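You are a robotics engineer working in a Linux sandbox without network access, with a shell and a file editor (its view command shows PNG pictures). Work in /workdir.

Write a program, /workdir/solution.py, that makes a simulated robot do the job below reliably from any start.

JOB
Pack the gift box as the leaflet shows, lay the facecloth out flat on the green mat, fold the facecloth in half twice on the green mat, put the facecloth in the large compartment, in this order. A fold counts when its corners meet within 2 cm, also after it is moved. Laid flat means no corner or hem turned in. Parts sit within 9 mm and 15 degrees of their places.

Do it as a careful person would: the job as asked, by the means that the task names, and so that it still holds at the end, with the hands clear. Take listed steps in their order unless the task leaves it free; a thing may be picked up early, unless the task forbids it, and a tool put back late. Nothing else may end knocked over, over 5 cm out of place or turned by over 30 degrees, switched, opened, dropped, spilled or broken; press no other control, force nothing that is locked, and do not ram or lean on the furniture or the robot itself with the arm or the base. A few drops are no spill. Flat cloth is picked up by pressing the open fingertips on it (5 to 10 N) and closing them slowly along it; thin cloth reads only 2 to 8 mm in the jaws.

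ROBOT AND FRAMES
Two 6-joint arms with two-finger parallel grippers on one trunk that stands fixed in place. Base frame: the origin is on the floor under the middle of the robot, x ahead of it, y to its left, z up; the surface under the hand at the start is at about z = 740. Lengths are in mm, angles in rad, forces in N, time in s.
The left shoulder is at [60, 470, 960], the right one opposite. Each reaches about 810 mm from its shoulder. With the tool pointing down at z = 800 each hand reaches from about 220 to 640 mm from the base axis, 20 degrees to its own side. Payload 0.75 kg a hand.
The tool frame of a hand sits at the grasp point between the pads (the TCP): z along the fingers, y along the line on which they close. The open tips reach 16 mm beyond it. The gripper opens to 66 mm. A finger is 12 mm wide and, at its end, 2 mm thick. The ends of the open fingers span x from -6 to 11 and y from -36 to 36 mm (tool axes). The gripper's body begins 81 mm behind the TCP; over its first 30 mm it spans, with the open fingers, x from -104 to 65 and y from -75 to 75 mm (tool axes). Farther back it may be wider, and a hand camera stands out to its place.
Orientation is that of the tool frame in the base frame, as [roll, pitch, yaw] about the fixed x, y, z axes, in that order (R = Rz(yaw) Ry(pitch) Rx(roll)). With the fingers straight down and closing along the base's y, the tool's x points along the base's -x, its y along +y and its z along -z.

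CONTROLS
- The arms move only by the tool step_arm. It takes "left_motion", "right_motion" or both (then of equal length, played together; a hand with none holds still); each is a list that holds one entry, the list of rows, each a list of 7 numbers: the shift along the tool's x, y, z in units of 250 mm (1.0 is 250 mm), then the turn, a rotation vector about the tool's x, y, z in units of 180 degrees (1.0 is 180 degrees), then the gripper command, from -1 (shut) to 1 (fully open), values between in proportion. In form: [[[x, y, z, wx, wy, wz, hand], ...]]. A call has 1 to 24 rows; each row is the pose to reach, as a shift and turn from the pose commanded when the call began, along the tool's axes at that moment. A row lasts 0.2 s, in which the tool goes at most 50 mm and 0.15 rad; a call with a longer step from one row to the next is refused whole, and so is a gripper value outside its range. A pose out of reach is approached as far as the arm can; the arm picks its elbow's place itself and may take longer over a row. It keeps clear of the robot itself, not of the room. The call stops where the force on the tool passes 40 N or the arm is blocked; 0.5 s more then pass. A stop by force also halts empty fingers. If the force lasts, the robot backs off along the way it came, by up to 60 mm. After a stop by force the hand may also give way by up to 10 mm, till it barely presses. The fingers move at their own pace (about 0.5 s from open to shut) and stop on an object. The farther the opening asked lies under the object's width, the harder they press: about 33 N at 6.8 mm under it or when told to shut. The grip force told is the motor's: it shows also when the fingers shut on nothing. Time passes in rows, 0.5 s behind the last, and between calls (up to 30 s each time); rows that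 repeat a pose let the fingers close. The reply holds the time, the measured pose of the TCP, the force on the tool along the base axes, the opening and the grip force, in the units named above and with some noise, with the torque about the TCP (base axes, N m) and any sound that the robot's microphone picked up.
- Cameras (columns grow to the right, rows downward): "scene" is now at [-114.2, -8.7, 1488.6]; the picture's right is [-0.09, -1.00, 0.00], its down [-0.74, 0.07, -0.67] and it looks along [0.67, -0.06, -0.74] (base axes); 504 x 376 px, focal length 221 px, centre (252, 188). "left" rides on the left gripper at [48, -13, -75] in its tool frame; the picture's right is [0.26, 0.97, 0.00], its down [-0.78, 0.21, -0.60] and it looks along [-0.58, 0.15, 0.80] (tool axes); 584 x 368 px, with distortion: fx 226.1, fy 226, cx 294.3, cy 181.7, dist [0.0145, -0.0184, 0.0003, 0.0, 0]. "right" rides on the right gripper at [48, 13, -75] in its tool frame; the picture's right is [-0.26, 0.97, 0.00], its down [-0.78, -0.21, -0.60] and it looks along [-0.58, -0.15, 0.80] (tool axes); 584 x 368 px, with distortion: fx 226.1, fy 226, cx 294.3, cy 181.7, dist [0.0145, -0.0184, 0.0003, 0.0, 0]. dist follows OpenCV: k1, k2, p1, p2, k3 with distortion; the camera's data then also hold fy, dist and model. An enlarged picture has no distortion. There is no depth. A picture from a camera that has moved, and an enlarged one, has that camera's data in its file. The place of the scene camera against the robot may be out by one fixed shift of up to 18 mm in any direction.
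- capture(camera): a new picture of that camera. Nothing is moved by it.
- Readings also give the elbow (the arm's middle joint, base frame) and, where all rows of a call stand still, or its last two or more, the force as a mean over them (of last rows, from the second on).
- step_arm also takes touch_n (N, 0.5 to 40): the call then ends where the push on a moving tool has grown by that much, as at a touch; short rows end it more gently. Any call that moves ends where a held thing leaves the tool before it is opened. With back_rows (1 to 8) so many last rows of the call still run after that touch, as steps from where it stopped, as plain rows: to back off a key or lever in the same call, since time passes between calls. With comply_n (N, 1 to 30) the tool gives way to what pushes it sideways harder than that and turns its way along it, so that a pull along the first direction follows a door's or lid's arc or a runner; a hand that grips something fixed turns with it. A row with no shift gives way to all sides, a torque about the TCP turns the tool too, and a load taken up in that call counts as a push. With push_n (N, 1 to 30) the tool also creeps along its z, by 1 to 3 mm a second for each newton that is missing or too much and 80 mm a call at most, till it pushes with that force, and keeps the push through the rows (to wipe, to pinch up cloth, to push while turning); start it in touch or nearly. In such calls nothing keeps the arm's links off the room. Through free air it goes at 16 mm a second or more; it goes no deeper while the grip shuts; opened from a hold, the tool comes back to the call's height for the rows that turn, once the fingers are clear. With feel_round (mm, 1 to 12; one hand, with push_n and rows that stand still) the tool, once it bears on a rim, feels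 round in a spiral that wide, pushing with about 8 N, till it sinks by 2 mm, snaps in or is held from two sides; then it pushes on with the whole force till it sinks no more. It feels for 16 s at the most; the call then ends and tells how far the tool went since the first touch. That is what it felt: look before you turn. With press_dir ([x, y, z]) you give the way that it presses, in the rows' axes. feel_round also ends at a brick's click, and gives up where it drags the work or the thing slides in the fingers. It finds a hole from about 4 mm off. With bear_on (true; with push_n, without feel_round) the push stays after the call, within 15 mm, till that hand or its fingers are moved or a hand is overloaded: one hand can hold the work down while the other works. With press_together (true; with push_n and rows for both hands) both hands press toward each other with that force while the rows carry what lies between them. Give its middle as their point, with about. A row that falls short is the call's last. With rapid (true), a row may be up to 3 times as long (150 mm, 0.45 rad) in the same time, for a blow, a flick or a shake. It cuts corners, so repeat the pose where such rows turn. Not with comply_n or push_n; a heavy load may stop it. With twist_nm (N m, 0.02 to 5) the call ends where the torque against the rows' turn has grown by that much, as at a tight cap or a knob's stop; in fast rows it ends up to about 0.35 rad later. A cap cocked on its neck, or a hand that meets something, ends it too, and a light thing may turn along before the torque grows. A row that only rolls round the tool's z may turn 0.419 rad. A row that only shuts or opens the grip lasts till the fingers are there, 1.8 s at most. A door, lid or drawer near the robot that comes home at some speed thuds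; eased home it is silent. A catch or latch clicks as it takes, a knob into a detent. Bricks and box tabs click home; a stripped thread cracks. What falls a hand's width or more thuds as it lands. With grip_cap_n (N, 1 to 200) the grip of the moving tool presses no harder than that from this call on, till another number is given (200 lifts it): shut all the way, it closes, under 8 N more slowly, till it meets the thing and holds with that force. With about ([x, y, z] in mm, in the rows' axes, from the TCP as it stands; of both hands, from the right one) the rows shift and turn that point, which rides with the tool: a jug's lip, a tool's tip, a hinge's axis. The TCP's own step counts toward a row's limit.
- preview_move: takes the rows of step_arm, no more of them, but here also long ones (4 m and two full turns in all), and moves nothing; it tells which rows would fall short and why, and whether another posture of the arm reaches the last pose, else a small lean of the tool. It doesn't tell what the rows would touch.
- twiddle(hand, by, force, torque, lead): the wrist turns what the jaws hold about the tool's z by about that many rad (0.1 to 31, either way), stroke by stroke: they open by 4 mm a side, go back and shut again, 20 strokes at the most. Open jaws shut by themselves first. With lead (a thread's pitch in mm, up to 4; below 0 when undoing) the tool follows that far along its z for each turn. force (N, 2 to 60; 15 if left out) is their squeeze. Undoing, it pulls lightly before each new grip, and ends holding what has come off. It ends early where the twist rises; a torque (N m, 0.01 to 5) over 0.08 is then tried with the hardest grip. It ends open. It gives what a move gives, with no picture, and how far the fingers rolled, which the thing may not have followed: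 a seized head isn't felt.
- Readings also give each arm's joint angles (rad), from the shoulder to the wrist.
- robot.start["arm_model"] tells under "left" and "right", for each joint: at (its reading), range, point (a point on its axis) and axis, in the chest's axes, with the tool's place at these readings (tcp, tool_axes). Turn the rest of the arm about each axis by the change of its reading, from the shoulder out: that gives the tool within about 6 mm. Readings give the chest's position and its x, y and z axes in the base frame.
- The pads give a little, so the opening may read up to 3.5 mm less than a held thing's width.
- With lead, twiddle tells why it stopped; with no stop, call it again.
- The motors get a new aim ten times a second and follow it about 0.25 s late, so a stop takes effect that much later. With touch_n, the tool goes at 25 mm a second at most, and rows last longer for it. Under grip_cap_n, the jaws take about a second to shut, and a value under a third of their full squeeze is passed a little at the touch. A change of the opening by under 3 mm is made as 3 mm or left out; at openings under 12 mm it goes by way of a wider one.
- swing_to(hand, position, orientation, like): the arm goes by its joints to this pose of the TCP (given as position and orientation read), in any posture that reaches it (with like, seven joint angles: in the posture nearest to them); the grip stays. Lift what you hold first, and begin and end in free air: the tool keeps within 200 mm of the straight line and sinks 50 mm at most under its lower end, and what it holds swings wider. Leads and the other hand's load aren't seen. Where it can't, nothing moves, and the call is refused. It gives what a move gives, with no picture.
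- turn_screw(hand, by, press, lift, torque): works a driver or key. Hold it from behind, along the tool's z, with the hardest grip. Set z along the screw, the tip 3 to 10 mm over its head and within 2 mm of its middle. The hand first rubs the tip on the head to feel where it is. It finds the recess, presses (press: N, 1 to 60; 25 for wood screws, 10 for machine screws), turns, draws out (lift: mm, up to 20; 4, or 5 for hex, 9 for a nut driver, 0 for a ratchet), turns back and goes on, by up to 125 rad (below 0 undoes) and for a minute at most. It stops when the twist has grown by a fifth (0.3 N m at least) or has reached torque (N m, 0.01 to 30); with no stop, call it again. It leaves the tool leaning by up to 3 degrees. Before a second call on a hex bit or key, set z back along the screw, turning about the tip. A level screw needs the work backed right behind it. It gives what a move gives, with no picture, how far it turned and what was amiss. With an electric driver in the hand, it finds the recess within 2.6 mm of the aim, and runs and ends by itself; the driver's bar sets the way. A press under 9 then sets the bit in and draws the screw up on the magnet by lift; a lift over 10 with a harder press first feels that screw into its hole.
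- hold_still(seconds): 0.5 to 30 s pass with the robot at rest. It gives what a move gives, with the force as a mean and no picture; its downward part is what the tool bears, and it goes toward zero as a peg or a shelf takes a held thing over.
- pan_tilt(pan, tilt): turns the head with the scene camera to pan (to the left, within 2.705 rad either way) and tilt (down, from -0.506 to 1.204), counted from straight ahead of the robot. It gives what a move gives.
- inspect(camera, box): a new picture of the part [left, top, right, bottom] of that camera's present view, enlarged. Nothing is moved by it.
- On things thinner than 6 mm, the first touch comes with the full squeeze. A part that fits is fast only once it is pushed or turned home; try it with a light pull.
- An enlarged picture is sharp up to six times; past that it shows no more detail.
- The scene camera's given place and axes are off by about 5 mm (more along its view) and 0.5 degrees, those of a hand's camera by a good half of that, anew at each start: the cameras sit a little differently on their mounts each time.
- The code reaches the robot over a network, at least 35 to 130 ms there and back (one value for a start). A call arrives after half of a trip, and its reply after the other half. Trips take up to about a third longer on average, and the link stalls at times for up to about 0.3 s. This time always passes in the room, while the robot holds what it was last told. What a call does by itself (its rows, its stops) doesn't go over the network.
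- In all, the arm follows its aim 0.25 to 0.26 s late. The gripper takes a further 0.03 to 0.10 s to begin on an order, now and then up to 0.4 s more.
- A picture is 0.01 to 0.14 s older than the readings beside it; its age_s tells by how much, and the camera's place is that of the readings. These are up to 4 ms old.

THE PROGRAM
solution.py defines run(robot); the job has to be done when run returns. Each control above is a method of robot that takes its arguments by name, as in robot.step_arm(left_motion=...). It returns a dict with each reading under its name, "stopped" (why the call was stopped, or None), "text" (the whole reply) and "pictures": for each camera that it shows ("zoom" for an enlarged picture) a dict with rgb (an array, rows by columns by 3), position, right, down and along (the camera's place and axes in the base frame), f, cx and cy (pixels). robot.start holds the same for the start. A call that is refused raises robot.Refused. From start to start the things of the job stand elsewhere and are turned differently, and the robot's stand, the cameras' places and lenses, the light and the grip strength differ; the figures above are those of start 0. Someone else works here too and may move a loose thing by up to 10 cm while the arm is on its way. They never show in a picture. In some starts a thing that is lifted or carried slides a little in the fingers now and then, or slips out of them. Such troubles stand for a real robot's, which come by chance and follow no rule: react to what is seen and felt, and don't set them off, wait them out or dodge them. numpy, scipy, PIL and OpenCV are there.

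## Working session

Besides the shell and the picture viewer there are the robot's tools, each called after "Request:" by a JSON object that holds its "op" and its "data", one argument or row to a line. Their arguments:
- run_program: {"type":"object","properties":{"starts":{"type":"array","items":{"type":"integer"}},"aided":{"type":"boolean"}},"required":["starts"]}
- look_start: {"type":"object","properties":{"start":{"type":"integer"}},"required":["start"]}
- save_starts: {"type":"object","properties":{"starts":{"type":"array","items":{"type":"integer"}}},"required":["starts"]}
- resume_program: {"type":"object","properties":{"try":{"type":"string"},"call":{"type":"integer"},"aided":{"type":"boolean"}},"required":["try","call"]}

Start 0 reads:
clock: 0.0
left_position: [350.7, 33.8, 972.1]
left_orientation: [3.122, -0.014, 3.134]
left_ft_force: [0.9, -0.9, 0.3]
left_wrist_torque: [-0.04, 0.0, 0.03]
left_grip_width: 66.0
left_finger_force: 0.1
left_joint angles: [0.983, 0.651, 0.0, 0.888, 0.002, 1.627, 0.976]
left_elbow: [186.9, 279.0, 1163.0]
right_position: [377.2, -314.2, 1044.0]
right_orientation: [-3.131, -0.017, -3.14]
right_ft_force: [0.4, 0.1, 0.2]
right_wrist_torque: [0.05, -0.01, 0.02]
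right_grip_width: 66.0
right_finger_force: 0.0
right_joint angles: [0.457, -0.005, 0.0, 1.632, -0.002, 1.536, 0.456]
right_elbow: [112.1, -444.0, 1259.9]
chest position: [0.3, -0.1, 960.1]
chest axes: [[1.0, 0.0, 0.0], [0.0, 1.0, 0.0], [0.0, 0.0, 1.0]]
head pan, tilt: [-0.093, 0.84]
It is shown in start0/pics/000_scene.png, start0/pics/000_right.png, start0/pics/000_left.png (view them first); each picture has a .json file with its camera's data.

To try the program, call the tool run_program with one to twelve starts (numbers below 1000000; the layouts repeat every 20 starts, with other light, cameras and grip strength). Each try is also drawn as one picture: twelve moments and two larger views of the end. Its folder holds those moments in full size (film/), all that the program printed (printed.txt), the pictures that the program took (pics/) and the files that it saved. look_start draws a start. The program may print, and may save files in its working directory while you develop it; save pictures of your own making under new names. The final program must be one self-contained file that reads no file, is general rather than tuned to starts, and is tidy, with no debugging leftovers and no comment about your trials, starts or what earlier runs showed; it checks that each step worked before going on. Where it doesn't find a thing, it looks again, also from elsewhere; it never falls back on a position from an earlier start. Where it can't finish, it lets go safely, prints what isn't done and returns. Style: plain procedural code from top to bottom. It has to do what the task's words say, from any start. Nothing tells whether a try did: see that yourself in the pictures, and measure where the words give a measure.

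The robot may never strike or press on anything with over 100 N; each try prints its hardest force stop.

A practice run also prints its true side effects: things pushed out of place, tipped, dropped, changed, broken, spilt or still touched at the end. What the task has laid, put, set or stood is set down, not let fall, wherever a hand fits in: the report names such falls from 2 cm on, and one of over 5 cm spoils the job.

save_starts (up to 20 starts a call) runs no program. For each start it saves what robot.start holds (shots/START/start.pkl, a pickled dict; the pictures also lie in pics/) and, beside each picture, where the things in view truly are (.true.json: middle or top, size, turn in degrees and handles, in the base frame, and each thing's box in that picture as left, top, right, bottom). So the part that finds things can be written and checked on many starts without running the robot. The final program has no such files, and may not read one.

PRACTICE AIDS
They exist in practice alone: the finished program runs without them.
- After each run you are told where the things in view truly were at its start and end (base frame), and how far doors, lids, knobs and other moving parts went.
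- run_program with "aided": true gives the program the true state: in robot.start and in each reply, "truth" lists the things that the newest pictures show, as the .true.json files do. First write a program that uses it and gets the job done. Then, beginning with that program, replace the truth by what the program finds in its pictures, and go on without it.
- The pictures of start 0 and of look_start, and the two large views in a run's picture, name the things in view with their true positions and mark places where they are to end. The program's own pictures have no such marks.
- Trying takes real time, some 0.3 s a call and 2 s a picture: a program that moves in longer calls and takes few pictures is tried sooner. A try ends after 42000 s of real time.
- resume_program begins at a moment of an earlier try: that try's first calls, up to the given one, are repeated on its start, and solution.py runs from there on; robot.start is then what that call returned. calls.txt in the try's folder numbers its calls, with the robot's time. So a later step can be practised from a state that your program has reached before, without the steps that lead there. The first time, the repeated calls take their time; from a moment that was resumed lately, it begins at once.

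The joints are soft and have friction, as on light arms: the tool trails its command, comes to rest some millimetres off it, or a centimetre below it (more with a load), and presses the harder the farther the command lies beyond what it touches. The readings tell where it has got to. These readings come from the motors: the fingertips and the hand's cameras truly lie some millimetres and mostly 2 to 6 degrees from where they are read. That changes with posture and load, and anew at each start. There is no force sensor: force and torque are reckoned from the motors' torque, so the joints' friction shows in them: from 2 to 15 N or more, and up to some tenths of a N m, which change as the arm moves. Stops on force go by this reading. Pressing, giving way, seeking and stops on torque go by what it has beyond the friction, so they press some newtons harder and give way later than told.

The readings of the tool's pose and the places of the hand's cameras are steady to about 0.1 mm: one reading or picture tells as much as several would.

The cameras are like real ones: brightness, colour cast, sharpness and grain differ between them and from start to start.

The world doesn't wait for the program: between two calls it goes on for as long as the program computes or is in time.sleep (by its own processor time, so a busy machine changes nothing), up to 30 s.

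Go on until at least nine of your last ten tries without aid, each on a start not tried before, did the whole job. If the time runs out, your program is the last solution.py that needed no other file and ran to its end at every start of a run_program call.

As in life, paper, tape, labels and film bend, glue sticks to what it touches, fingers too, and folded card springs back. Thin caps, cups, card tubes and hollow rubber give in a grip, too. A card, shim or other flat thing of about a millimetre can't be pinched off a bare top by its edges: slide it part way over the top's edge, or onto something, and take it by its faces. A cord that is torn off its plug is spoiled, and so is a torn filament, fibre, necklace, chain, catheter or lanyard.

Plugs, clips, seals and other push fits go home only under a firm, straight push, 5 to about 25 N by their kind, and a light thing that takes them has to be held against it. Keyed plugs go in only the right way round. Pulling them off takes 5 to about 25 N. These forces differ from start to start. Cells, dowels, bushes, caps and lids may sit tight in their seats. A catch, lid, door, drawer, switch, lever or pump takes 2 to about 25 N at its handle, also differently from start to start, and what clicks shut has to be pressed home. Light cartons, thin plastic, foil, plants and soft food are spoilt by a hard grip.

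```bash
cd /workdir; ls -laR . | head -50; for f in start0/pics/*.json; do echo $f; cat $f; echo; done; nproc; python3 -V; python3 -c "import cv2, scipy, numpy; print(cv2.__version__, scipy.__version__, numpy.__version__)"
```

```text
.:
total 16
drwxr-xr-x  4 agent agent 4096 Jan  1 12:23 .
drwxr-xr-x 22 root  root  4096 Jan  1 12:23 ..
drwxr-xr-x  2 agent agent 4096 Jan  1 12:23 pics
drwxr-xr-x  3 agent agent 4096 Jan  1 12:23 start0

./pics:
total 8
drwxr-xr-x 2 agent agent 4096 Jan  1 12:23 .
drwxr-xr-x 4 agent agent 4096 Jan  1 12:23 ..

./start0:
total 12
drwxr-xr-x 3 agent agent 4096 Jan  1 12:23 .
drwxr-xr-x 4 agent agent 4096 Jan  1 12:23 ..
drwxr-xr-x 2 agent agent 4096 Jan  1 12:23 pics

./start0/pics:
total 924
drwxr-xr-x 2 agent agent   4096 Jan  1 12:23 .
drwxr-xr-x 3 agent agent   4096 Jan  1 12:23 ..
-rw-r--r-- 1 agent agent    270 Jan  1  1970 000_left.json
-rw-r--r-- 1 agent agent 306357 Jan  1  1970 000_left.png
-rw-r--r-- 1 agent agent    274 Jan  1  1970 000_right.json
-rw-r--r-- 1 agent agent 321438 Jan  1  1970 000_right.png
-rw-r--r-- 1 agent agent    193 Jan  1  1970 000_scene.json
-rw-r--r-- 1 agent agent 293116 Jan  1  1970 000_scene.png
start0/pics/000_left.json
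{"position": [303.9, 20.7, 1046.2], "right": [-0.2482, 0.9685, 0.0224], "down": [0.7858, 0.1879, 0.5893], "along": [0.5665, 0.1638, -0.8076], "f": 226.1, "cx": 294.3, "cy": 181.7, "fy": 226.0, "dist": [0.0145, -0.0184, 0.0003, 0.0, 0], "model": "radial", "age_s": 0.035}
start0/pics/000_right.json
{"position": [329.9, -300.1, 1119.3], "right": [0.2552, 0.9667, -0.0151], "down": [0.7858, -0.1983, 0.5859], "along": [0.5634, -0.1614, -0.8102], "f": 226.1, "cx": 294.3, "cy": 181.7, "fy": 226.0, "dist": [0.0145, -0.0184, 0.0003, 0.0, 0], "model": "radial", "age_s": 0.025}
start0/pics/000_scene.json
{"position": [-114.2, -8.7, 1488.6], "right": [-0.0928, -0.9957, 0.0], "down": [-0.741, 0.069, -0.668], "along": [0.6651, -0.062, -0.7442], "f": 221.3, "cx": 252.0, "cy": 188.0, "age_s": 0.025}
2
Python 3.13.15
4.12.0 1.16.1 2.3.5
```

View /workdir/start0/pics/000_scene.png

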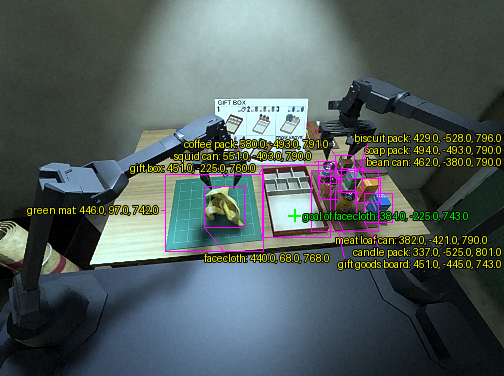

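View /workdir/start0/pics/000_right.png

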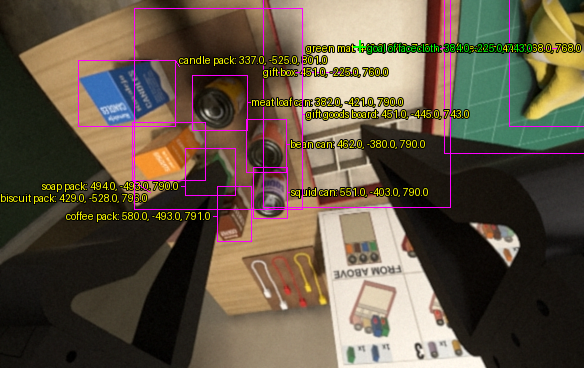

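View /workdir/start0/pics/000_left.png

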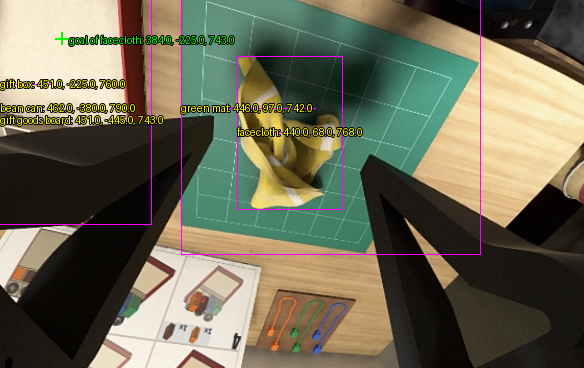

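Request:
{"op": "save_starts", "data": {
  "starts": [0,1,2,3,4,5,6,7,8,9,10,11,12,13,14,15,16,17,18,19]
}}

```text
shots/0: start.pkl, pics/000_scene.true.json, pics/000_right.true.json, pics/000_left.true.json
shots/1: start.pkl, pics/000_scene.true.json, pics/000_right.true.json, pics/000_left.true.json
shots/2: start.pkl, pics/000_scene.true.json, pics/000_right.true.json, pics/000_left.true.json
shots/3: start.pkl, pics/000_scene.true.json, pics/000_right.true.json, pics/000_left.true.json
shots/4: start.pkl, pics/000_scene.true.json, pics/000_right.true.json, pics/000_left.true.json
shots/5: start.pkl, pics/000_scene.true.json, pics/000_right.true.json, pics/000_left.true.json
shots/6: start.pkl, pics/000_scene.true.json, pics/000_right.true.json, pics/000_left.true.json
shots/7: start.pkl, pics/000_scene.true.json, pics/000_right.true.json, pics/000_left.true.json
shots/8: start.pkl, pics/000_scene.true.json, pics/000_right.true.json, pics/000_left.true.json
shots/9: start.pkl, pics/000_scene.true.json, pics/000_right.true.json, pics/000_left.true.json
shots/10: start.pkl, pics/000_scene.true.json, pics/000_right.true.json, pics/000_left.true.json
shots/11: start.pkl, pics/000_scene.true.json, pics/000_right.true.json, pics/000_left.true.json
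shots/12: start.pkl, pics/000_scene.true.json, pics/000_right.true.json, pics/000_left.true.json
shots/13: start.pkl, pics/000_scene.true.json, pics/000_right.true.json, pics/000_left.true.json
shots/14: start.pkl, pics/000_scene.true.json, pics/000_right.true.json, pics/000_left.true.json
shots/15: start.pkl, pics/000_scene.true.json, pics/000_right.true.json, pics/000_left.true.json
shots/16: start.pkl, pics/000_scene.true.json, pics/000_right.true.json, pics/000_left.true.json
shots/17: start.pkl, pics/000_scene.true.json, pics/000_right.true.json, pics/000_left.true.json
shots/18: start.pkl, pics/000_scene.true.json, pics/000_right.true.json, pics/000_left.true.json
shots/19: start.pkl, pics/000_scene.true.json, pics/000_right.true.json, pics/000_left.true.json
```

```bash
cd /workdir; ls -R shots/0; cat shots/0/pics/000_scene.true.json; echo; python3 -c "
import pickle
s=pickle.load(open('shots/0/start.pkl','rb'))
for k,v in s.items():
    if k=='pictures':
        for c,p in v.items():
            print(c,{a:(b if a!='rgb' else b.shape) for a,b in p.items()})
    else: print(k,repr(v))
"
```

```text
shots/0:
pics
start.pkl

shots/0/pics:
000_left.json
000_left.png
000_left.true.json
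000_right.json
000_right.png
000_right.true.json
000_scene.json
000_scene.png
000_scene.true.json
{"time_s": 0.0, "things": [{"name": "gift box", "centre": [451.0, -225.0, 760.0], "size": [207.0, 335.0, 40.0], "yaw": -90.0, "tilt": 0, "foot_top_z": [740.0, 780.0], "box": [262, 165, 330, 237]}, {"name": "squid can", "centre": [551.0, -403.0, 790.0], "size": [53.0, 53.0, 88.0], "yaw": -120.0, "tilt": 0, "foot_top_z": [746.0, 834.0], "box": [318, 161, 336, 183]}, {"name": "meat loaf can", "centre": [382.0, -421.0, 790.0], "size": [53.0, 53.0, 88.0], "yaw": -83.0, "tilt": 0, "foot_top_z": [746.0, 834.0], "box": [335, 190, 356, 214]}, {"name": "bean can", "centre": [462.0, -380.0, 790.0], "size": [53.0, 53.0, 88.0], "yaw": 61.0, "tilt": 0, "foot_top_z": [746.0, 834.0], "box": [319, 176, 338, 199]}, {"name": "soap pack", "centre": [494.0, -493.0, 790.0], "size": [38.0, 56.0, 88.0], "yaw": -87.0, "tilt": 0, "foot_top_z": [746.0, 834.0], "box": [341, 168, 362, 192]}, {"name": "candle pack", "centre": [337.0, -525.0, 801.0], "size": [38.0, 56.0, 110.0], "yaw": -93.0, "tilt": 0, "foot_top_z": [746.0, 856.0], "box": [364, 193, 392, 222]}, {"name": "coffee pack", "centre": [580.0, -493.0, 791.0], "size": [38.0, 56.0, 90.0], "yaw": -88.0, "tilt": 0, "foot_top_z": [746.0, 836.0], "box": [335, 155, 354, 178]}, {"name": "biscuit pack", "centre": [429.0, -528.0, 796.0], "size": [38.0, 56.0, 100.0], "yaw": 3.0, "tilt": 0, "foot_top_z": [746.0, 846.0], "box": [355, 178, 380, 202]}, {"name": "facecloth", "centre": [440.0, 68.0, 768.0], "corners": [[485.0, 137.0, 767.0], [372.0, 108.0, 771.0], [342.0, -16.0, 747.0], [536.0, 38.0, 765.0]], "top_z": 820.0, "own_corners": [[410.0, 137.0, 756.0], [469.0, 82.0, 746.0], [485.0, 137.0, 767.0], [342.0, -16.0, 747.0]], "lies_open": 0.21, "box": [204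, 186, 244, 227]}, {"name": "green mat", "top": [446.0, 97.0, 744.0], "size": [350.0, 350.0], "yaw": -89.0}, {"name": "large compartment", "top": [384.0, -225.0, 743.0], "size": [197.0, 190.0], "yaw": -90.0}, {"name": "green mat", "centre": [446.0, 97.0, 742.0], "size": [350.0, 350.0, 4.0], "yaw": -89.0, "tilt": 0, "foot_top_z": [740.0, 744.0], "box": [165, 174, 263, 251]}, {"name": "gift goods board", "centre": [451.0, -445.0, 743.0], "size": [170.0, 330.0, 6.0], "yaw": -90.0, "tilt": 0, "foot_top_z": [740.0, 746.0], "box": [311, 170, 378, 231]}]}
stopped None
text 'clock: 0.0\nleft_position: [350.7, 33.8, 972.1]\nleft_orientation: [3.122, -0.014, 3.134]\nleft_ft_force: [0.9, -0.9, 0.3]\nleft_wrist_torque: [-0.04, 0.0, 0.03]\nleft_grip_width: 66.0\nleft_finger_force: 0.1\nleft_joint angles: [0.983, 0.651, 0.0, 0.888, 0.002, 1.627, 0.976]\nleft_elbow: [186.9, 279.0, 1163.0]\nright_position: [377.2, -314.2, 1044.0]\nright_orientation: [-3.131, -0.017, -3.14]\nright_ft_force: [0.4, 0.1, 0.2]\nright_wrist_torque: [0.05, -0.01, 0.02]\nright_grip_width: 66.0\nright_finger_force: 0.0\nright_joint angles: [0.457, -0.005, 0.0, 1.632, -0.002, 1.536, 0.456]\nright_elbow: [112.1, -444.0, 1259.9]\nchest position: [0.3, -0.1, 960.1]\nchest axes: [[1.0, 0.0, 0.0], [0.0, 1.0, 0.0], [0.0, 0.0, 1.0]]\nhead pan, tilt: [-0.093, 0.84]'
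clock 0.0
left_position [350.7, 33.8, 972.1]
left_orientation [3.122, -0.014, 3.134]
left_ft_force [0.9, -0.9, 0.3]
left_wrist_torque [-0.04, 0.0, 0.03]
left_grip_width 66.0
left_finger_force 0.1
left_joint angles [0.983, 0.651, 0.0, 0.888, 0.002, 1.627, 0.976]
left_elbow [186.9, 279.0, 1163.0]
right_position [377.2, -314.2, 1044.0]
right_orientation [-3.131, -0.017, -3.14]
right_ft_force [0.4, 0.1, 0.2]
right_wrist_torque [0.05, -0.01, 0.02]
right_grip_width 66.0
right_finger_force 0.0
right_joint angles [0.457, -0.005, 0.0, 1.632, -0.002, 1.536, 0.456]
right_elbow [112.1, -444.0, 1259.9]
chest position [0.3, -0.1, 960.1]
chest axes [[1.0, 0.0, 0.0], [0.0, 1.0, 0.0], [0.0, 0.0, 1.0]]
head pan, tilt [-0.093, 0.84]
scene {'position': array([-114.2,   -8.7, 1488.6]), 'right': array([-0.0928, -0.9957,  0.    ]), 'down': array([-0.741,  0.069, -0.668]), 'along': array([ 0.6651, -0.062 , -0.7442]), 'f': 221.3, 'cx': 252.0, 'cy': 188.0, 'age_s': 0.025, 'rgb': (376, 504, 3)}
right {'position': array([ 329.9, -300.1, 1119.3]), 'right': array([ 0.2552,  0.9667, -0.0151]), 'down': array([ 0.7858, -0.1983,  0.5859]), 'along': array([ 0.5634, -0.1614, -0.8102]), 'f': 226.1, 'cx': 294.3, 'cy': 181.7, 'fy': 226.0, 'dist': array([ 0.0145, -0.0184,  0.0003,  0.    ,  0.    ]), 'model': 'radial', 'age_s': 0.025, 'rgb': (368, 584, 3)}
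left {'position': array([ 303.9,   20.7, 1046.2]), 'right': array([-0.2482,  0.9685,  0.0224]), 'down': array([0.7858, 0.1879, 0.5893]), 'along': array([ 0.5665,  0.1638, -0.8076]), 'f': 226.1, 'cx': 294.3, 'cy': 181.7, 'fy': 226.0, 'dist': array([ 0.0145, -0.0184,  0.0003,  0.    ,  0.    ]), 'model': 'radial', 'age_s': 0.035, 'rgb': (368, 584, 3)}
arm_model {'left': {'at': [0.98262, 0.65083, 0.0, 0.88907, 0.00157, 1.62682, 0.97512], 'range': [[-3.05433, 3.05433], [-1.81514, 1.22173], [0.0, 0.0], [0.03491, 3.10669], [-3.05433, 3.05433], [-1.8326, 2.19911], [-3.05433, 3.05433]], 'point': [[60.0, 470.0, -48.1], [60.0, 470.0, 0.0], [60.0, 470.0, 0.0], [187.1, 279.4, 202.6], [298.1, 113.1, 208.8], [353.5, 29.9, 211.8], [351.9, 32.0, 107.1]], 'axis': [[0.0, 0.0, -1.0], [0.832, 0.5548, 0.0], [0.0, 0.0, 0.0], [0.832, 0.5548, 0.0], [-0.5546, 0.8316, -0.0308], [0.832, 0.5548, -0.0015], [0.0152, -0.0201, 0.9997]], 'slides': [False, False, False, False, False, False, False], 'tcp': [350.5, 33.9, 12.2], 'tool_axes': [[-0.9999, 0.0066, 0.0146], [0.0069, 0.9998, 0.02], [-0.0145, 0.0201, -0.9997]]}, 'right': {'at': [0.45728, -0.00541, 0.0, 1.63241, -0.00105, 1.53537, 0.45501], 'range': [[-3.05433, 3.05433], [-1.81514, 1.22173], [0.0, 0.0], [0.03491, 3.10669], [-3.05433, 3.05433], [-1.8326, 2.19911], [-3.05433, 3.05433]], 'point': [[60.0, -470.0, -48.0], [60.0, -470.0, 0.0], [60.0, -470.0, 0.0], [112.0, -444.4, 300.3], [291.1, -356.3, 289.1], [380.7, -312.2, 283.5], [378.8, -313.3, 178.8]], 'axis': [[0.0, 0.0, 1.0], [-0.4415, 0.8973, 0.0], [0.0, 0.0, 0.0], [-0.4415, 0.8973, 0.0], [0.8958, 0.4408, -0.0561], [-0.4416, 0.8972, -0.0011], [-0.0181, -0.0101, -0.9998]], 'slides': [False, False, False, False, False, False, False], 'tcp': [377.2, -314.2, 83.8], 'tool_axes': [[-0.9998, -0.0015,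 0.0173], [-0.0017, 0.9999, -0.0101], [-0.0173, -0.0101, -0.9998]]}}
```

```bash
cd /workdir; mkdir -p v; python3 -c "
from PIL import Image
import numpy as np
for g in range(2):
    W=Image.new('RGB',(1800,1600))
    for i in range(10):
        n=g*10+i
        im=Image.open(f'shots/{n}/pics/000_scene.png').crop((100,80,400,280)).resize((600,400),Image.LANCZOS)
        W.paste(im,((i%3)*600,(i//3)*400))
    W.save(f'v/all{g}.png')
"
```

```text
(no output)
```

View /workdir/v/all0.png

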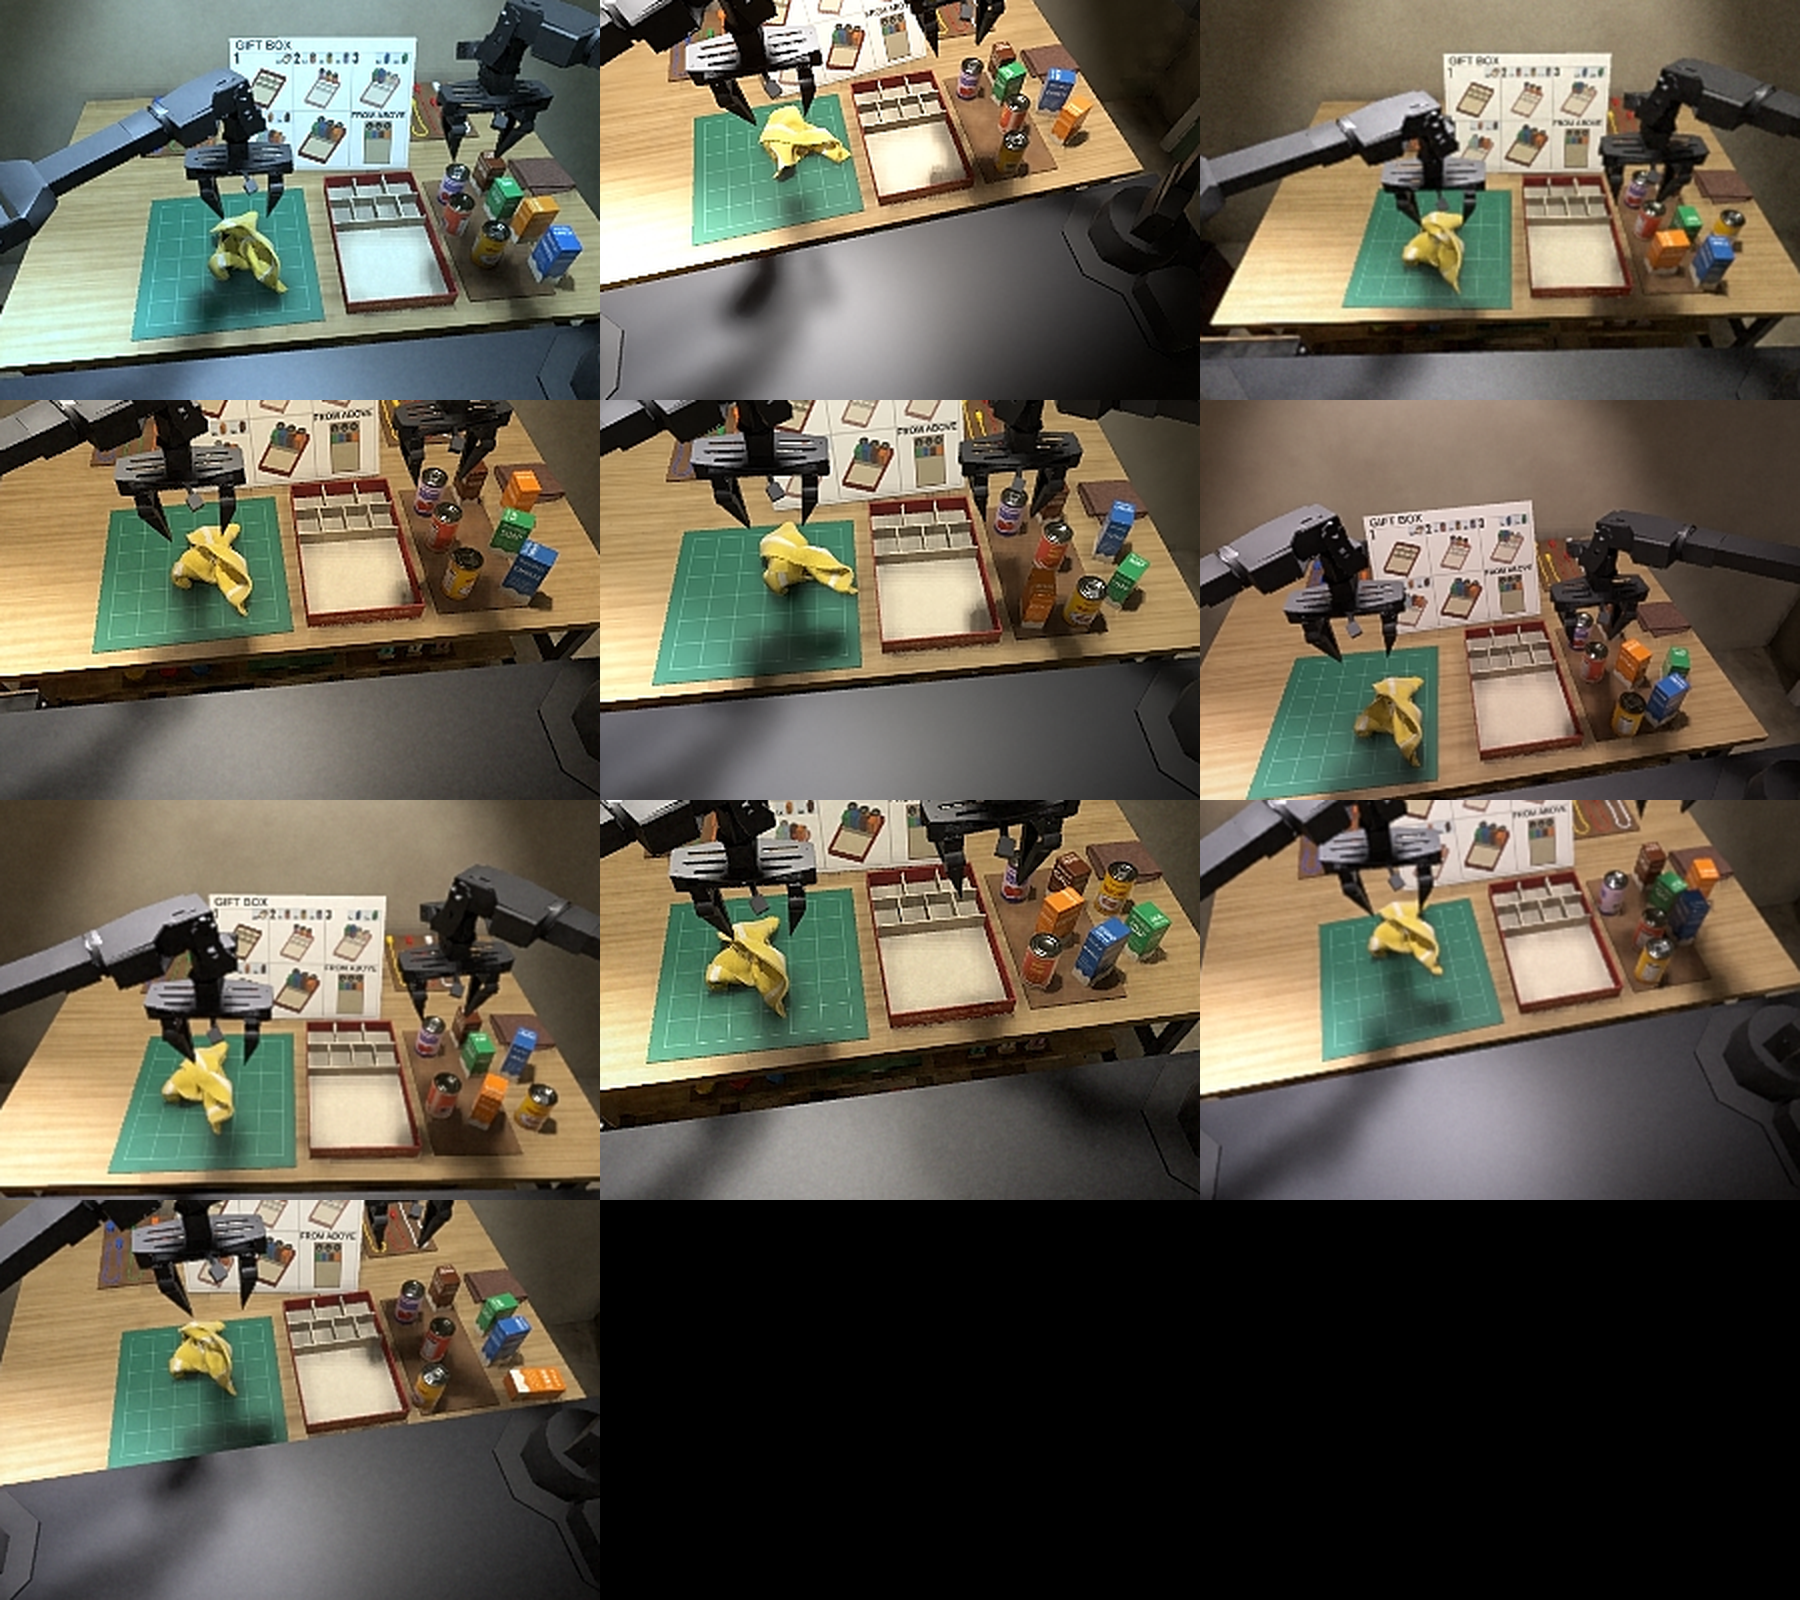

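```bash
cd /workdir; python3 -c "
import json,pickle
for n in range(20):
    t=json.load(open(f'shots/{n}/pics/000_scene.true.json'))['things']
    s=pickle.load(open(f'shots/{n}/start.pkl','rb'))
    print('---',n,s['left_position'],s['right_position'],s['head pan, tilt'],s['chest position'])
    for x in t:
        if x['name']=='facecloth': print('  cloth',x['centre'],x['top_z'],x['lies_open'])
        elif 'centre' in x: print('  ',x['name'],[int(a) for a in x['centre']],[int(a) for a in x['size']],int(x['yaw']))
        elif 'comp' in x['name']: print('  ',x['name'],x['top'],x['size'],x['yaw'])
" | head -120
```

```text
--- 0 [350.7, 33.8, 972.1] [377.2, -314.2, 1044.0] [-0.093, 0.84] [0.3, -0.1, 960.1]
   gift box [451, -225, 760] [207, 335, 40] -90
   squid can [551, -403, 790] [53, 53, 88] -120
   meat loaf can [382, -421, 790] [53, 53, 88] -83
   bean can [462, -380, 790] [53, 53, 88] 61
   soap pack [494, -493, 790] [38, 56, 88] -87
   candle pack [337, -525, 801] [38, 56, 110] -93
   coffee pack [580, -493, 791] [38, 56, 90] -88
   biscuit pack [429, -528, 796] [38, 56, 100] 3
  cloth [440.0, 68.0, 768.0] 820.0 0.21
   large compartment [384.0, -225.0, 743.0] [197.0, 190.0] -90.0
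   green mat [446, 97, 742] [350, 350, 4] -89
   gift goods board [451, -445, 743] [170, 330, 6] -90
--- 1 [282.0, 65.0, 1062.6] [353.4, -222.6, 1064.0] [-0.236, 1.061] [-0.2, 0.0, 960.0]
   gift box [451, -175, 760] [207, 335, 40] -90
   squid can [551, -353, 790] [53, 53, 88] -120
   meat loaf can [319, -369, 790] [53, 53, 88] 129
   bean can [417, -413, 790] [53, 53, 88] 167
   soap pack [513, -437, 790] [38, 56, 88] 15
   candle pack [455, -528, 795] [38, 56, 110] -26
   coffee pack [580, -443, 791] [38, 56, 90] -88
   biscuit pack [372, -530, 790] [38, 56, 100] 26
  cloth [493.0, 79.0, 767.0] 799.0 0.24
   large compartment [384.0, -175.0, 743.0] [197.0, 190.0] -90.0
   gift goods board [451, -395, 743] [170, 330, 6] -90
   green mat [456, 135, 742] [350, 350, 4] -90
--- 2 [341.2, 91.4, 991.5] [349.2, -229.6, 1027.8] [-0.031, 0.829] [0.0, -0.0, 960.0]
   gift box [501, -175, 760] [207, 335, 40] -90
   squid can [601, -353, 790] [53, 53, 88] -120
   meat loaf can [472, -520, 784] [53, 53, 88] 63
   bean can [501, -353, 790] [53, 53, 88] -40
   soap pack [476, -425, 790] [38, 56, 88] 91
   candle pack [372, -443, 801] [38, 56, 110] -94
   coffee pack [630, -443, 791] [38, 56, 90] -88
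   biscuit pack [404, -361, 796] [38, 56, 100] 4
  cloth [467.0, 132.0, 768.0] 820.0 0.22
   large compartment [434.0, -175.0, 743.0] [197.0, 190.0] -90.0
   green mat [490, 136, 742] [350, 350, 4] -92
   gift goods board [501, -395, 743] [170, 330, 6] -90
--- 3 [344.5, 78.2, 997.2] [410.7, -268.2, 1005.9] [-0.113, 0.974] [-0.0, 0.0, 959.9]
   gift box [501, -175, 760] [207, 335, 40] -90
   squid can [601, -353, 790] [53, 53, 88] -120
   meat loaf can [387, -356, 790] [53, 53, 88] -44
   bean can [501, -353, 790] [53, 53, 88] -40
   soap pack [473, -478, 790] [38, 56, 88] -32
   candle pack [369, -467, 801] [38, 56, 110] -40
   coffee pack [630, -443, 791] [38, 56, 90] -88
   biscuit pack [563, -525, 790] [38, 56, 100] -93
  cloth [492.0, 94.0, 766.0] 808.0 0.23
   large compartment [434.0, -175.0, 743.0] [197.0, 190.0] -90.0
   green mat [498, 132, 742] [350, 350, 4] -89
   gift goods board [501, -395, 743] [170, 330, 6] -90
--- 4 [339.3, 99.4, 1025.7] [359.2, -212.3, 993.4] [-0.105, 0.981] [0.0, 0.2, 960.0]
   gift box [451, -125, 760] [207, 335, 40] -90
   squid can [551, -303, 790] [53, 53, 88] -120
   meat loaf can [321, -382, 790] [53, 53, 88] -97
   bean can [451, -361, 790] [53, 53, 88] -103
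   soap pack [364, -472, 784] [38, 56, 88] -138
   candle pack [472, -485, 795] [38, 56, 110] -116
   coffee pack [580, -393, 791] [38, 56, 90] -88
   biscuit pack [333, -298, 796] [38, 56, 100] 78
  cloth [492.0, 129.0, 766.0] 800.0 0.23
   large compartment [384.0, -125.0, 743.0] [197.0, 190.0] -90.0
   gift goods board [451, -345, 743] [170, 330, 6] -90
   green mat [436, 188, 742] [350, 350, 4] -90
--- 5 [328.4, 132.6, 1047.8] [348.4, -230.9, 999.9] [-0.154, 0.74] [-0.1, 0.0, 960.0]
   gift box [451, -125, 760] [207, 335, 40] -90
   squid can [551, -303, 790] [53, 53, 88] -120
   meat loaf can [308, -327, 790] [53, 53, 88] 1
   bean can [451, -303, 790] [53, 53, 88] -40
   soap pack [407, -479, 784] [38, 56, 88] -112
   candle pack [321, -411, 801] [38, 56, 110] -161
   coffee pack [580, -393, 791] [38, 56, 90] -88
   biscuit pack [429, -384, 796] [38, 56, 100] -68
  cloth [417.0, 147.0, 767.0] 815.0 0.22
   large compartment [384.0, -125.0, 743.0] [197.0, 190.0] -90.0
   gift goods board [451, -345, 743] [170, 330, 6] -90
   green mat [441, 228, 742] [350, 350, 4] -93
--- 6 [270.4, 103.1, 1063.1] [353.0, -222.7, 1058.4] [-0.017, 0.768] [0.1, -0.0, 960.1]
   gift box [451, -125, 760] [207, 335, 40] -90
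   squid can [551, -303, 790] [53, 53, 88] -120
   meat loaf can [364, -470, 784] [53, 53, 88] -106
   bean can [389, -292, 790] [53, 53, 88] 150
   soap pack [494, -393, 790] [38, 56, 88] -87
   candle pack [489, -478, 795] [38, 56, 110] -122
   coffee pack [580, -393, 791] [38, 56, 90] -88
   biscuit pack [369, -373, 796] [38, 56, 100] 59
  cloth [462.0, 205.0, 766.0] 801.0 0.24
   large compartment [384.0, -125.0, 743.0] [197.0, 190.0] -90.0
   gift goods board [451, -345, 743] [170, 330, 6] -90
   green mat [438, 180, 742] [350, 350, 4] -89
--- 7 [343.1, 81.6, 998.5] [301.9, -184.2, 1076.8] [-0.157, 0.986] [0.0, -0.0, 960.0]
   gift box [501, -175, 760] [207, 335, 40] -90
   squid can [601, -353, 790] [53, 53, 88] -120
   meat loaf can [550, -527, 784] [53, 53, 88] -126
   bean can [396, -334, 790] [53, 53, 88] -123
   soap pack [439, -534, 784] [38, 56, 88] 107
   candle pack [391, -433, 801] [38, 56, 110] 25
   coffee pack [573, -441, 791] [38, 56, 90] -72
   biscuit pack [479, -389, 796] [38, 56, 100] -159
  cloth [500.0, 152.0, 766.0] 811.0 0.23
   large compartment [434.0, -175.0, 743.0] [197.0, 190.0] -90.0
   green mat [498, 136, 742] [350, 350, 4] -91
   gift goods board [501, -395, 743] [170, 330, 6] -90
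--- 8 [348.4, 56.0, 1014.2] [419.5, -371.3, 1065.3] [-0.209, 1.042] [0.0, -0.1, 960.0]
   gift box [451, -225, 760] [207, 335, 40] -90
   squid can [516, -382, 790] [53, 53, 88] 160
   meat loaf can [320, -400, 790] [53, 53, 88] 6
   bean can [396, -422, 790] [53, 53, 88] -9
   soap pack [484, -496, 790] [38, 56, 88] 111
   candle pack [405, -503, 801] [38, 56, 110] 89
   coffee pack [580, -493, 791] [38, 56, 90] -88
   biscuit pack [500, -577, 790] [38, 56, 100] 83
  cloth [531.0, 82.0, 766.0] 807.0 0.23
   large compartment [384.0, -225.0, 743.0] [197.0, 190.0] -90.0
   green mat [440, 92, 742] [350, 350, 4] -88
   gift goods board [451, -445, 743] [170, 330, 6] -90
--- 9 [285.7, 43.2, 1067.5] [411.5, -257.9, 1034.5] [-0.171, 1.04] [-0.2, 0.0, 960.1]
   gift box [401, -175, 760] [207, 335, 40] -90
   squid can [501, -353, 790] [53, 53, 88] -120Exception ignored on flushing sys.stdout:
BrokenPipeError: [Errno 32] Broken pipe
```

View /workdir/v/all1.png

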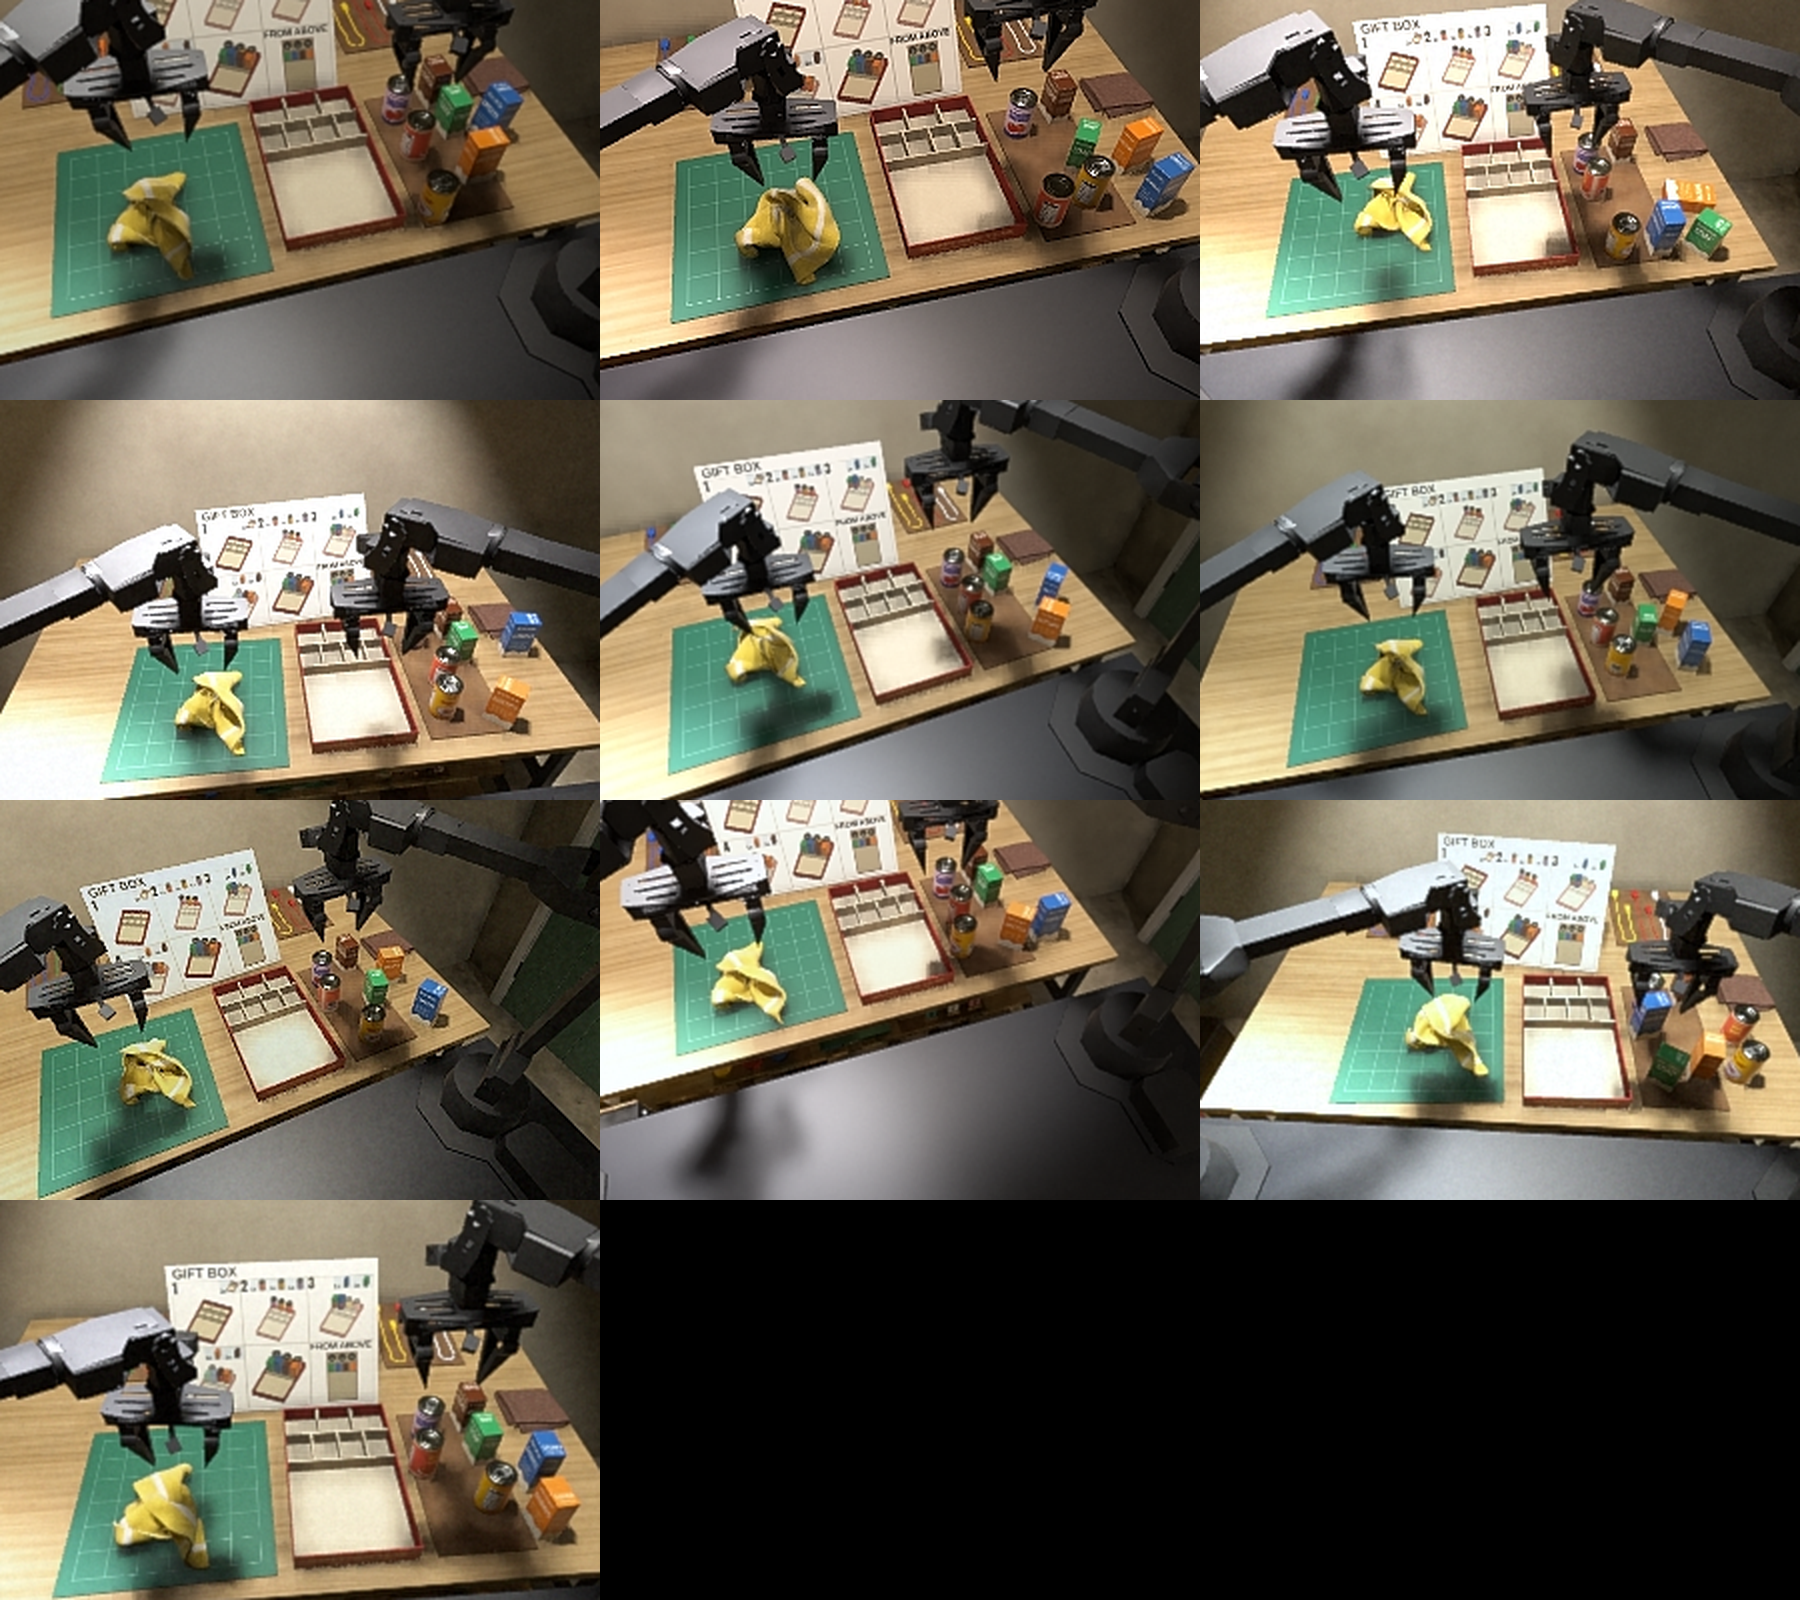

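```bash
cd /workdir; python3 -c "
import json,pickle
for n in range(9,20):
    t=json.load(open(f'shots/{n}/pics/000_scene.true.json'))['things']
    s=pickle.load(open(f'shots/{n}/start.pkl','rb'))
    print('---',n,s['left_position'],s['right_position'],s['head pan, tilt'])
    o=''
    for x in t:
        if x['name']=='facecloth': o+=f' cloth {x[\"centre\"]};'
        elif 'centre' in x: o+=f' {x[\"name\"][:6]} {[int(a) for a in x[\"centre\"]]} {int(x[\"yaw\"])}'+(f' TILT {x[\"tilt\"]} {x[\"size\"]}' if x['tilt'] else '')+';'
    print(o)
"
```

```text
--- 9 [285.7, 43.2, 1067.5] [411.5, -257.9, 1034.5] [-0.171, 1.04]
 gift b [401, -175, 760] -90; squid  [501, -353, 790] -120; meat l [272, -325, 790] -175; bean c [386, -380, 790] -20; soap p [437, -535, 784] 8; candle [353, -514, 795] -172; coffee [530, -443, 791] -88; biscui [262, -558, 759] -95 TILT 90 [38.0, 56.0, 100.0]; cloth [463.0, 122.0, 767.0]; gift g [401, -395, 743] -90; green  [390, 136, 742] -91; gift l [729, -71, 873] -100;
--- 10 [350.4, 41.0, 1015.1] [350.3, -338.0, 1025.6] [-0.274, 0.963]
 gift b [467, -223, 760] -91; squid  [551, -403, 790] -120; meat l [312, -382, 790] 175; bean c [451, -403, 790] -40; soap p [494, -493, 790] -87; candle [460, -561, 797] -82 TILT 9 [38.0, 56.0, 110.0]; coffee [580, -493, 791] -88; biscui [372, -491, 796] -179; cloth [414.0, 87.0, 767.0]; green  [450, 83, 742] -91; gift g [451, -445, 743] -90;
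--- 11 [350.6, 34.2, 951.5] [360.9, -279.0, 1069.6] [-0.22, 0.927]
 gift b [473, -223, 760] -90; squid  [551, -403, 790] -120; meat l [357, -464, 790] -12; bean c [334, -381, 790] -2; soap p [441, -484, 790] -125; candle [319, -574, 795] -165; coffee [580, -493, 791] -88; biscui [419, -579, 790] -169; cloth [409.0, 73.0, 764.0]; green  [451, 93, 742] -89; gift g [451, -445, 743] -90;
--- 12 [269.8, 106.2, 1065.2] [369.0, -194.9, 1012.7] [-0.15, 0.913]
 gift b [468, -123, 760] -91; squid  [551, -303, 790] -120; meat l [323, -312, 790] -44; bean c [474, -302, 790] 177; soap p [307, -480, 784] 123; candle [322, -393, 801] -94; coffee [580, -393, 791] -88; biscui [422, -499, 759] 72 TILT 90 [38.0, 56.0, 100.0]; cloth [488.0, 134.0, 767.0]; gift g [451, -345, 743] -90; green  [450, 197, 742] -89;
--- 13 [339.0, 98.7, 1020.6] [310.5, -169.7, 1050.5] [-0.119, 0.719]
 gift b [501, -175, 760] -90; squid  [601, -353, 790] -120; meat l [401, -353, 790] -80; bean c [476, -379, 790] 0; soap p [544, -443, 790] -87; candle [548, -583, 795] 170; coffee [630, -443, 791] -88; biscui [370, -464, 796] -42; cloth [462.0, 120.0, 767.0]; green  [491, 144, 742] -91; gift g [501, -395, 743] -90;
--- 14 [352.2, 16.9, 980.9] [385.9, -297.4, 1078.1] [-0.351, 0.855]
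 gift b [451, -225, 760] -90; squid  [551, -403, 790] -120; meat l [375, -385, 790] 0; bean c [451, -403, 790] -40; soap p [494, -493, 790] -87; candle [404, -583, 795] 39; coffee [580, -493, 791] -88; biscui [320, -524, 796] -48; cloth [484.0, 69.0, 768.0]; green  [450, 84, 742] -91; gift g [451, -445, 743] -90; gift l [765, -97, 873] -93;
--- 15 [342.8, 84.7, 1040.1] [300.4, -187.5, 1082.5] [-0.171, 0.813]
 gift b [452, -174, 760] -89; squid  [551, -353, 790] -120; meat l [366, -360, 790] 105; bean c [451, -353, 790] -40; soap p [442, -447, 790] 71; candle [358, -524, 795] -111; coffee [580, -443, 791] -88; biscui [467, -529, 790] -129; cloth [437.0, 134.0, 767.0]; green  [442, 175, 742] -86; gift g [451, -395, 743] -90;
--- 16 [347.1, 64.1, 1004.8] [346.9, -324.3, 1082.8] [-0.435, 0.845]
 gift b [451, -225, 760] -90; squid  [551, -403, 790] -120; meat l [334, -422, 790] -95; bean c [464, -379, 790] 140; soap p [429, -491, 790] -104; candle [332, -579, 795] 114; coffee [580, -493, 791] -88; biscui [488, -570, 790] 167; cloth [441.0, 70.0, 767.0]; green  [436, 120, 742] -92; gift g [451, -445, 743] -90;
--- 17 [273.4, 94.8, 1071.7] [399.7, -254.2, 1015.3] [-0.307, 1.033]
 gift b [501, -175, 760] -90; squid  [601, -353, 790] -120; meat l [413, -326, 790] -175; bean c [501, -353, 790] -40; soap p [544, -443, 790] -87; candle [401, -529, 795] 180; coffee [630, -443, 791] -88; biscui [399, -448, 796] 136; cloth [462.0, 153.0, 766.0]; gift g [501, -395, 743] -90; green  [506, 135, 742] -90;
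--- 18 [339.3, 97.9, 996.6] [342.3, -239.1, 985.9] [0.065, 0.859]
 gift b [445, -123, 760] -89; squid  [551, -303, 790] -120; meat l [373, -469, 784] -175; bean c [466, -482, 784] -127; soap p [349, -306, 790] 148; candle [469, -288, 801] -165; coffee [580, -393, 791] -88; biscui [370, -383, 796] -104; cloth [448.0, 152.0, 767.0]; gift g [451, -345, 743] -90; green  [446, 197, 742] -87;
--- 19 [330.0, 127.6, 983.3] [351.0, -227.0, 1081.4] [-0.08, 0.789]
 gift b [451, -125, 760] -90; squid  [551, -303, 790] -120; meat l [381, -377, 790] 14; bean c [467, -277, 790] -75; soap p [494, -393, 790] -87; candle [424, -472, 795] 88; coffee [580, -393, 791] -88; biscui [332, -453, 790] 94; cloth [400.0, 197.0, 767.0]; green  [444, 184, 742] -88; gift g [451, -345, 743] -90;
```

```bash
cd /workdir; cat > solution.py <<'E'
import numpy as np
def run(robot):
    print(dir(robot))
    r=robot.inspect(camera='scene',box=[205,90,315,175])
    print(r['text'])
    print({k:v for k,v in r['pictures']['zoom'].items() if k!='rgb'}, r['pictures']['zoom']['rgb'].shape)
    r=robot.step_arm(left_motion=[[[0,0.12*i,-0.03*i,0,0,0,1] for i in range(1,11)]],right_motion=[[[0,-0.1*i,-0.02*i,0,0,0,1] for i in range(1,11)]])
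    print(r['text']); print(r.keys(), r['pictures'].keys())
    r=robot.capture(camera='scene')
    print(r['text'])
    r=robot.inspect(camera='scene',box=[205,90,315,175])
    r=robot.inspect(camera='scene',box=[255,150,400,245])
    r=robot.inspect(camera='scene',box=[160,165,270,255])
    r=robot.inspect(camera='scene',box=[0,0,504,376])
    r=robot.inspect(camera='left',box=[0,0,584,368])
    print({k:v for k,v in r['pictures']['zoom'].items() if k!='rgb'}, r['pictures']['zoom']['rgb'].shape)
    print(r.get('truth'))
E
```

```text
(no output)
```

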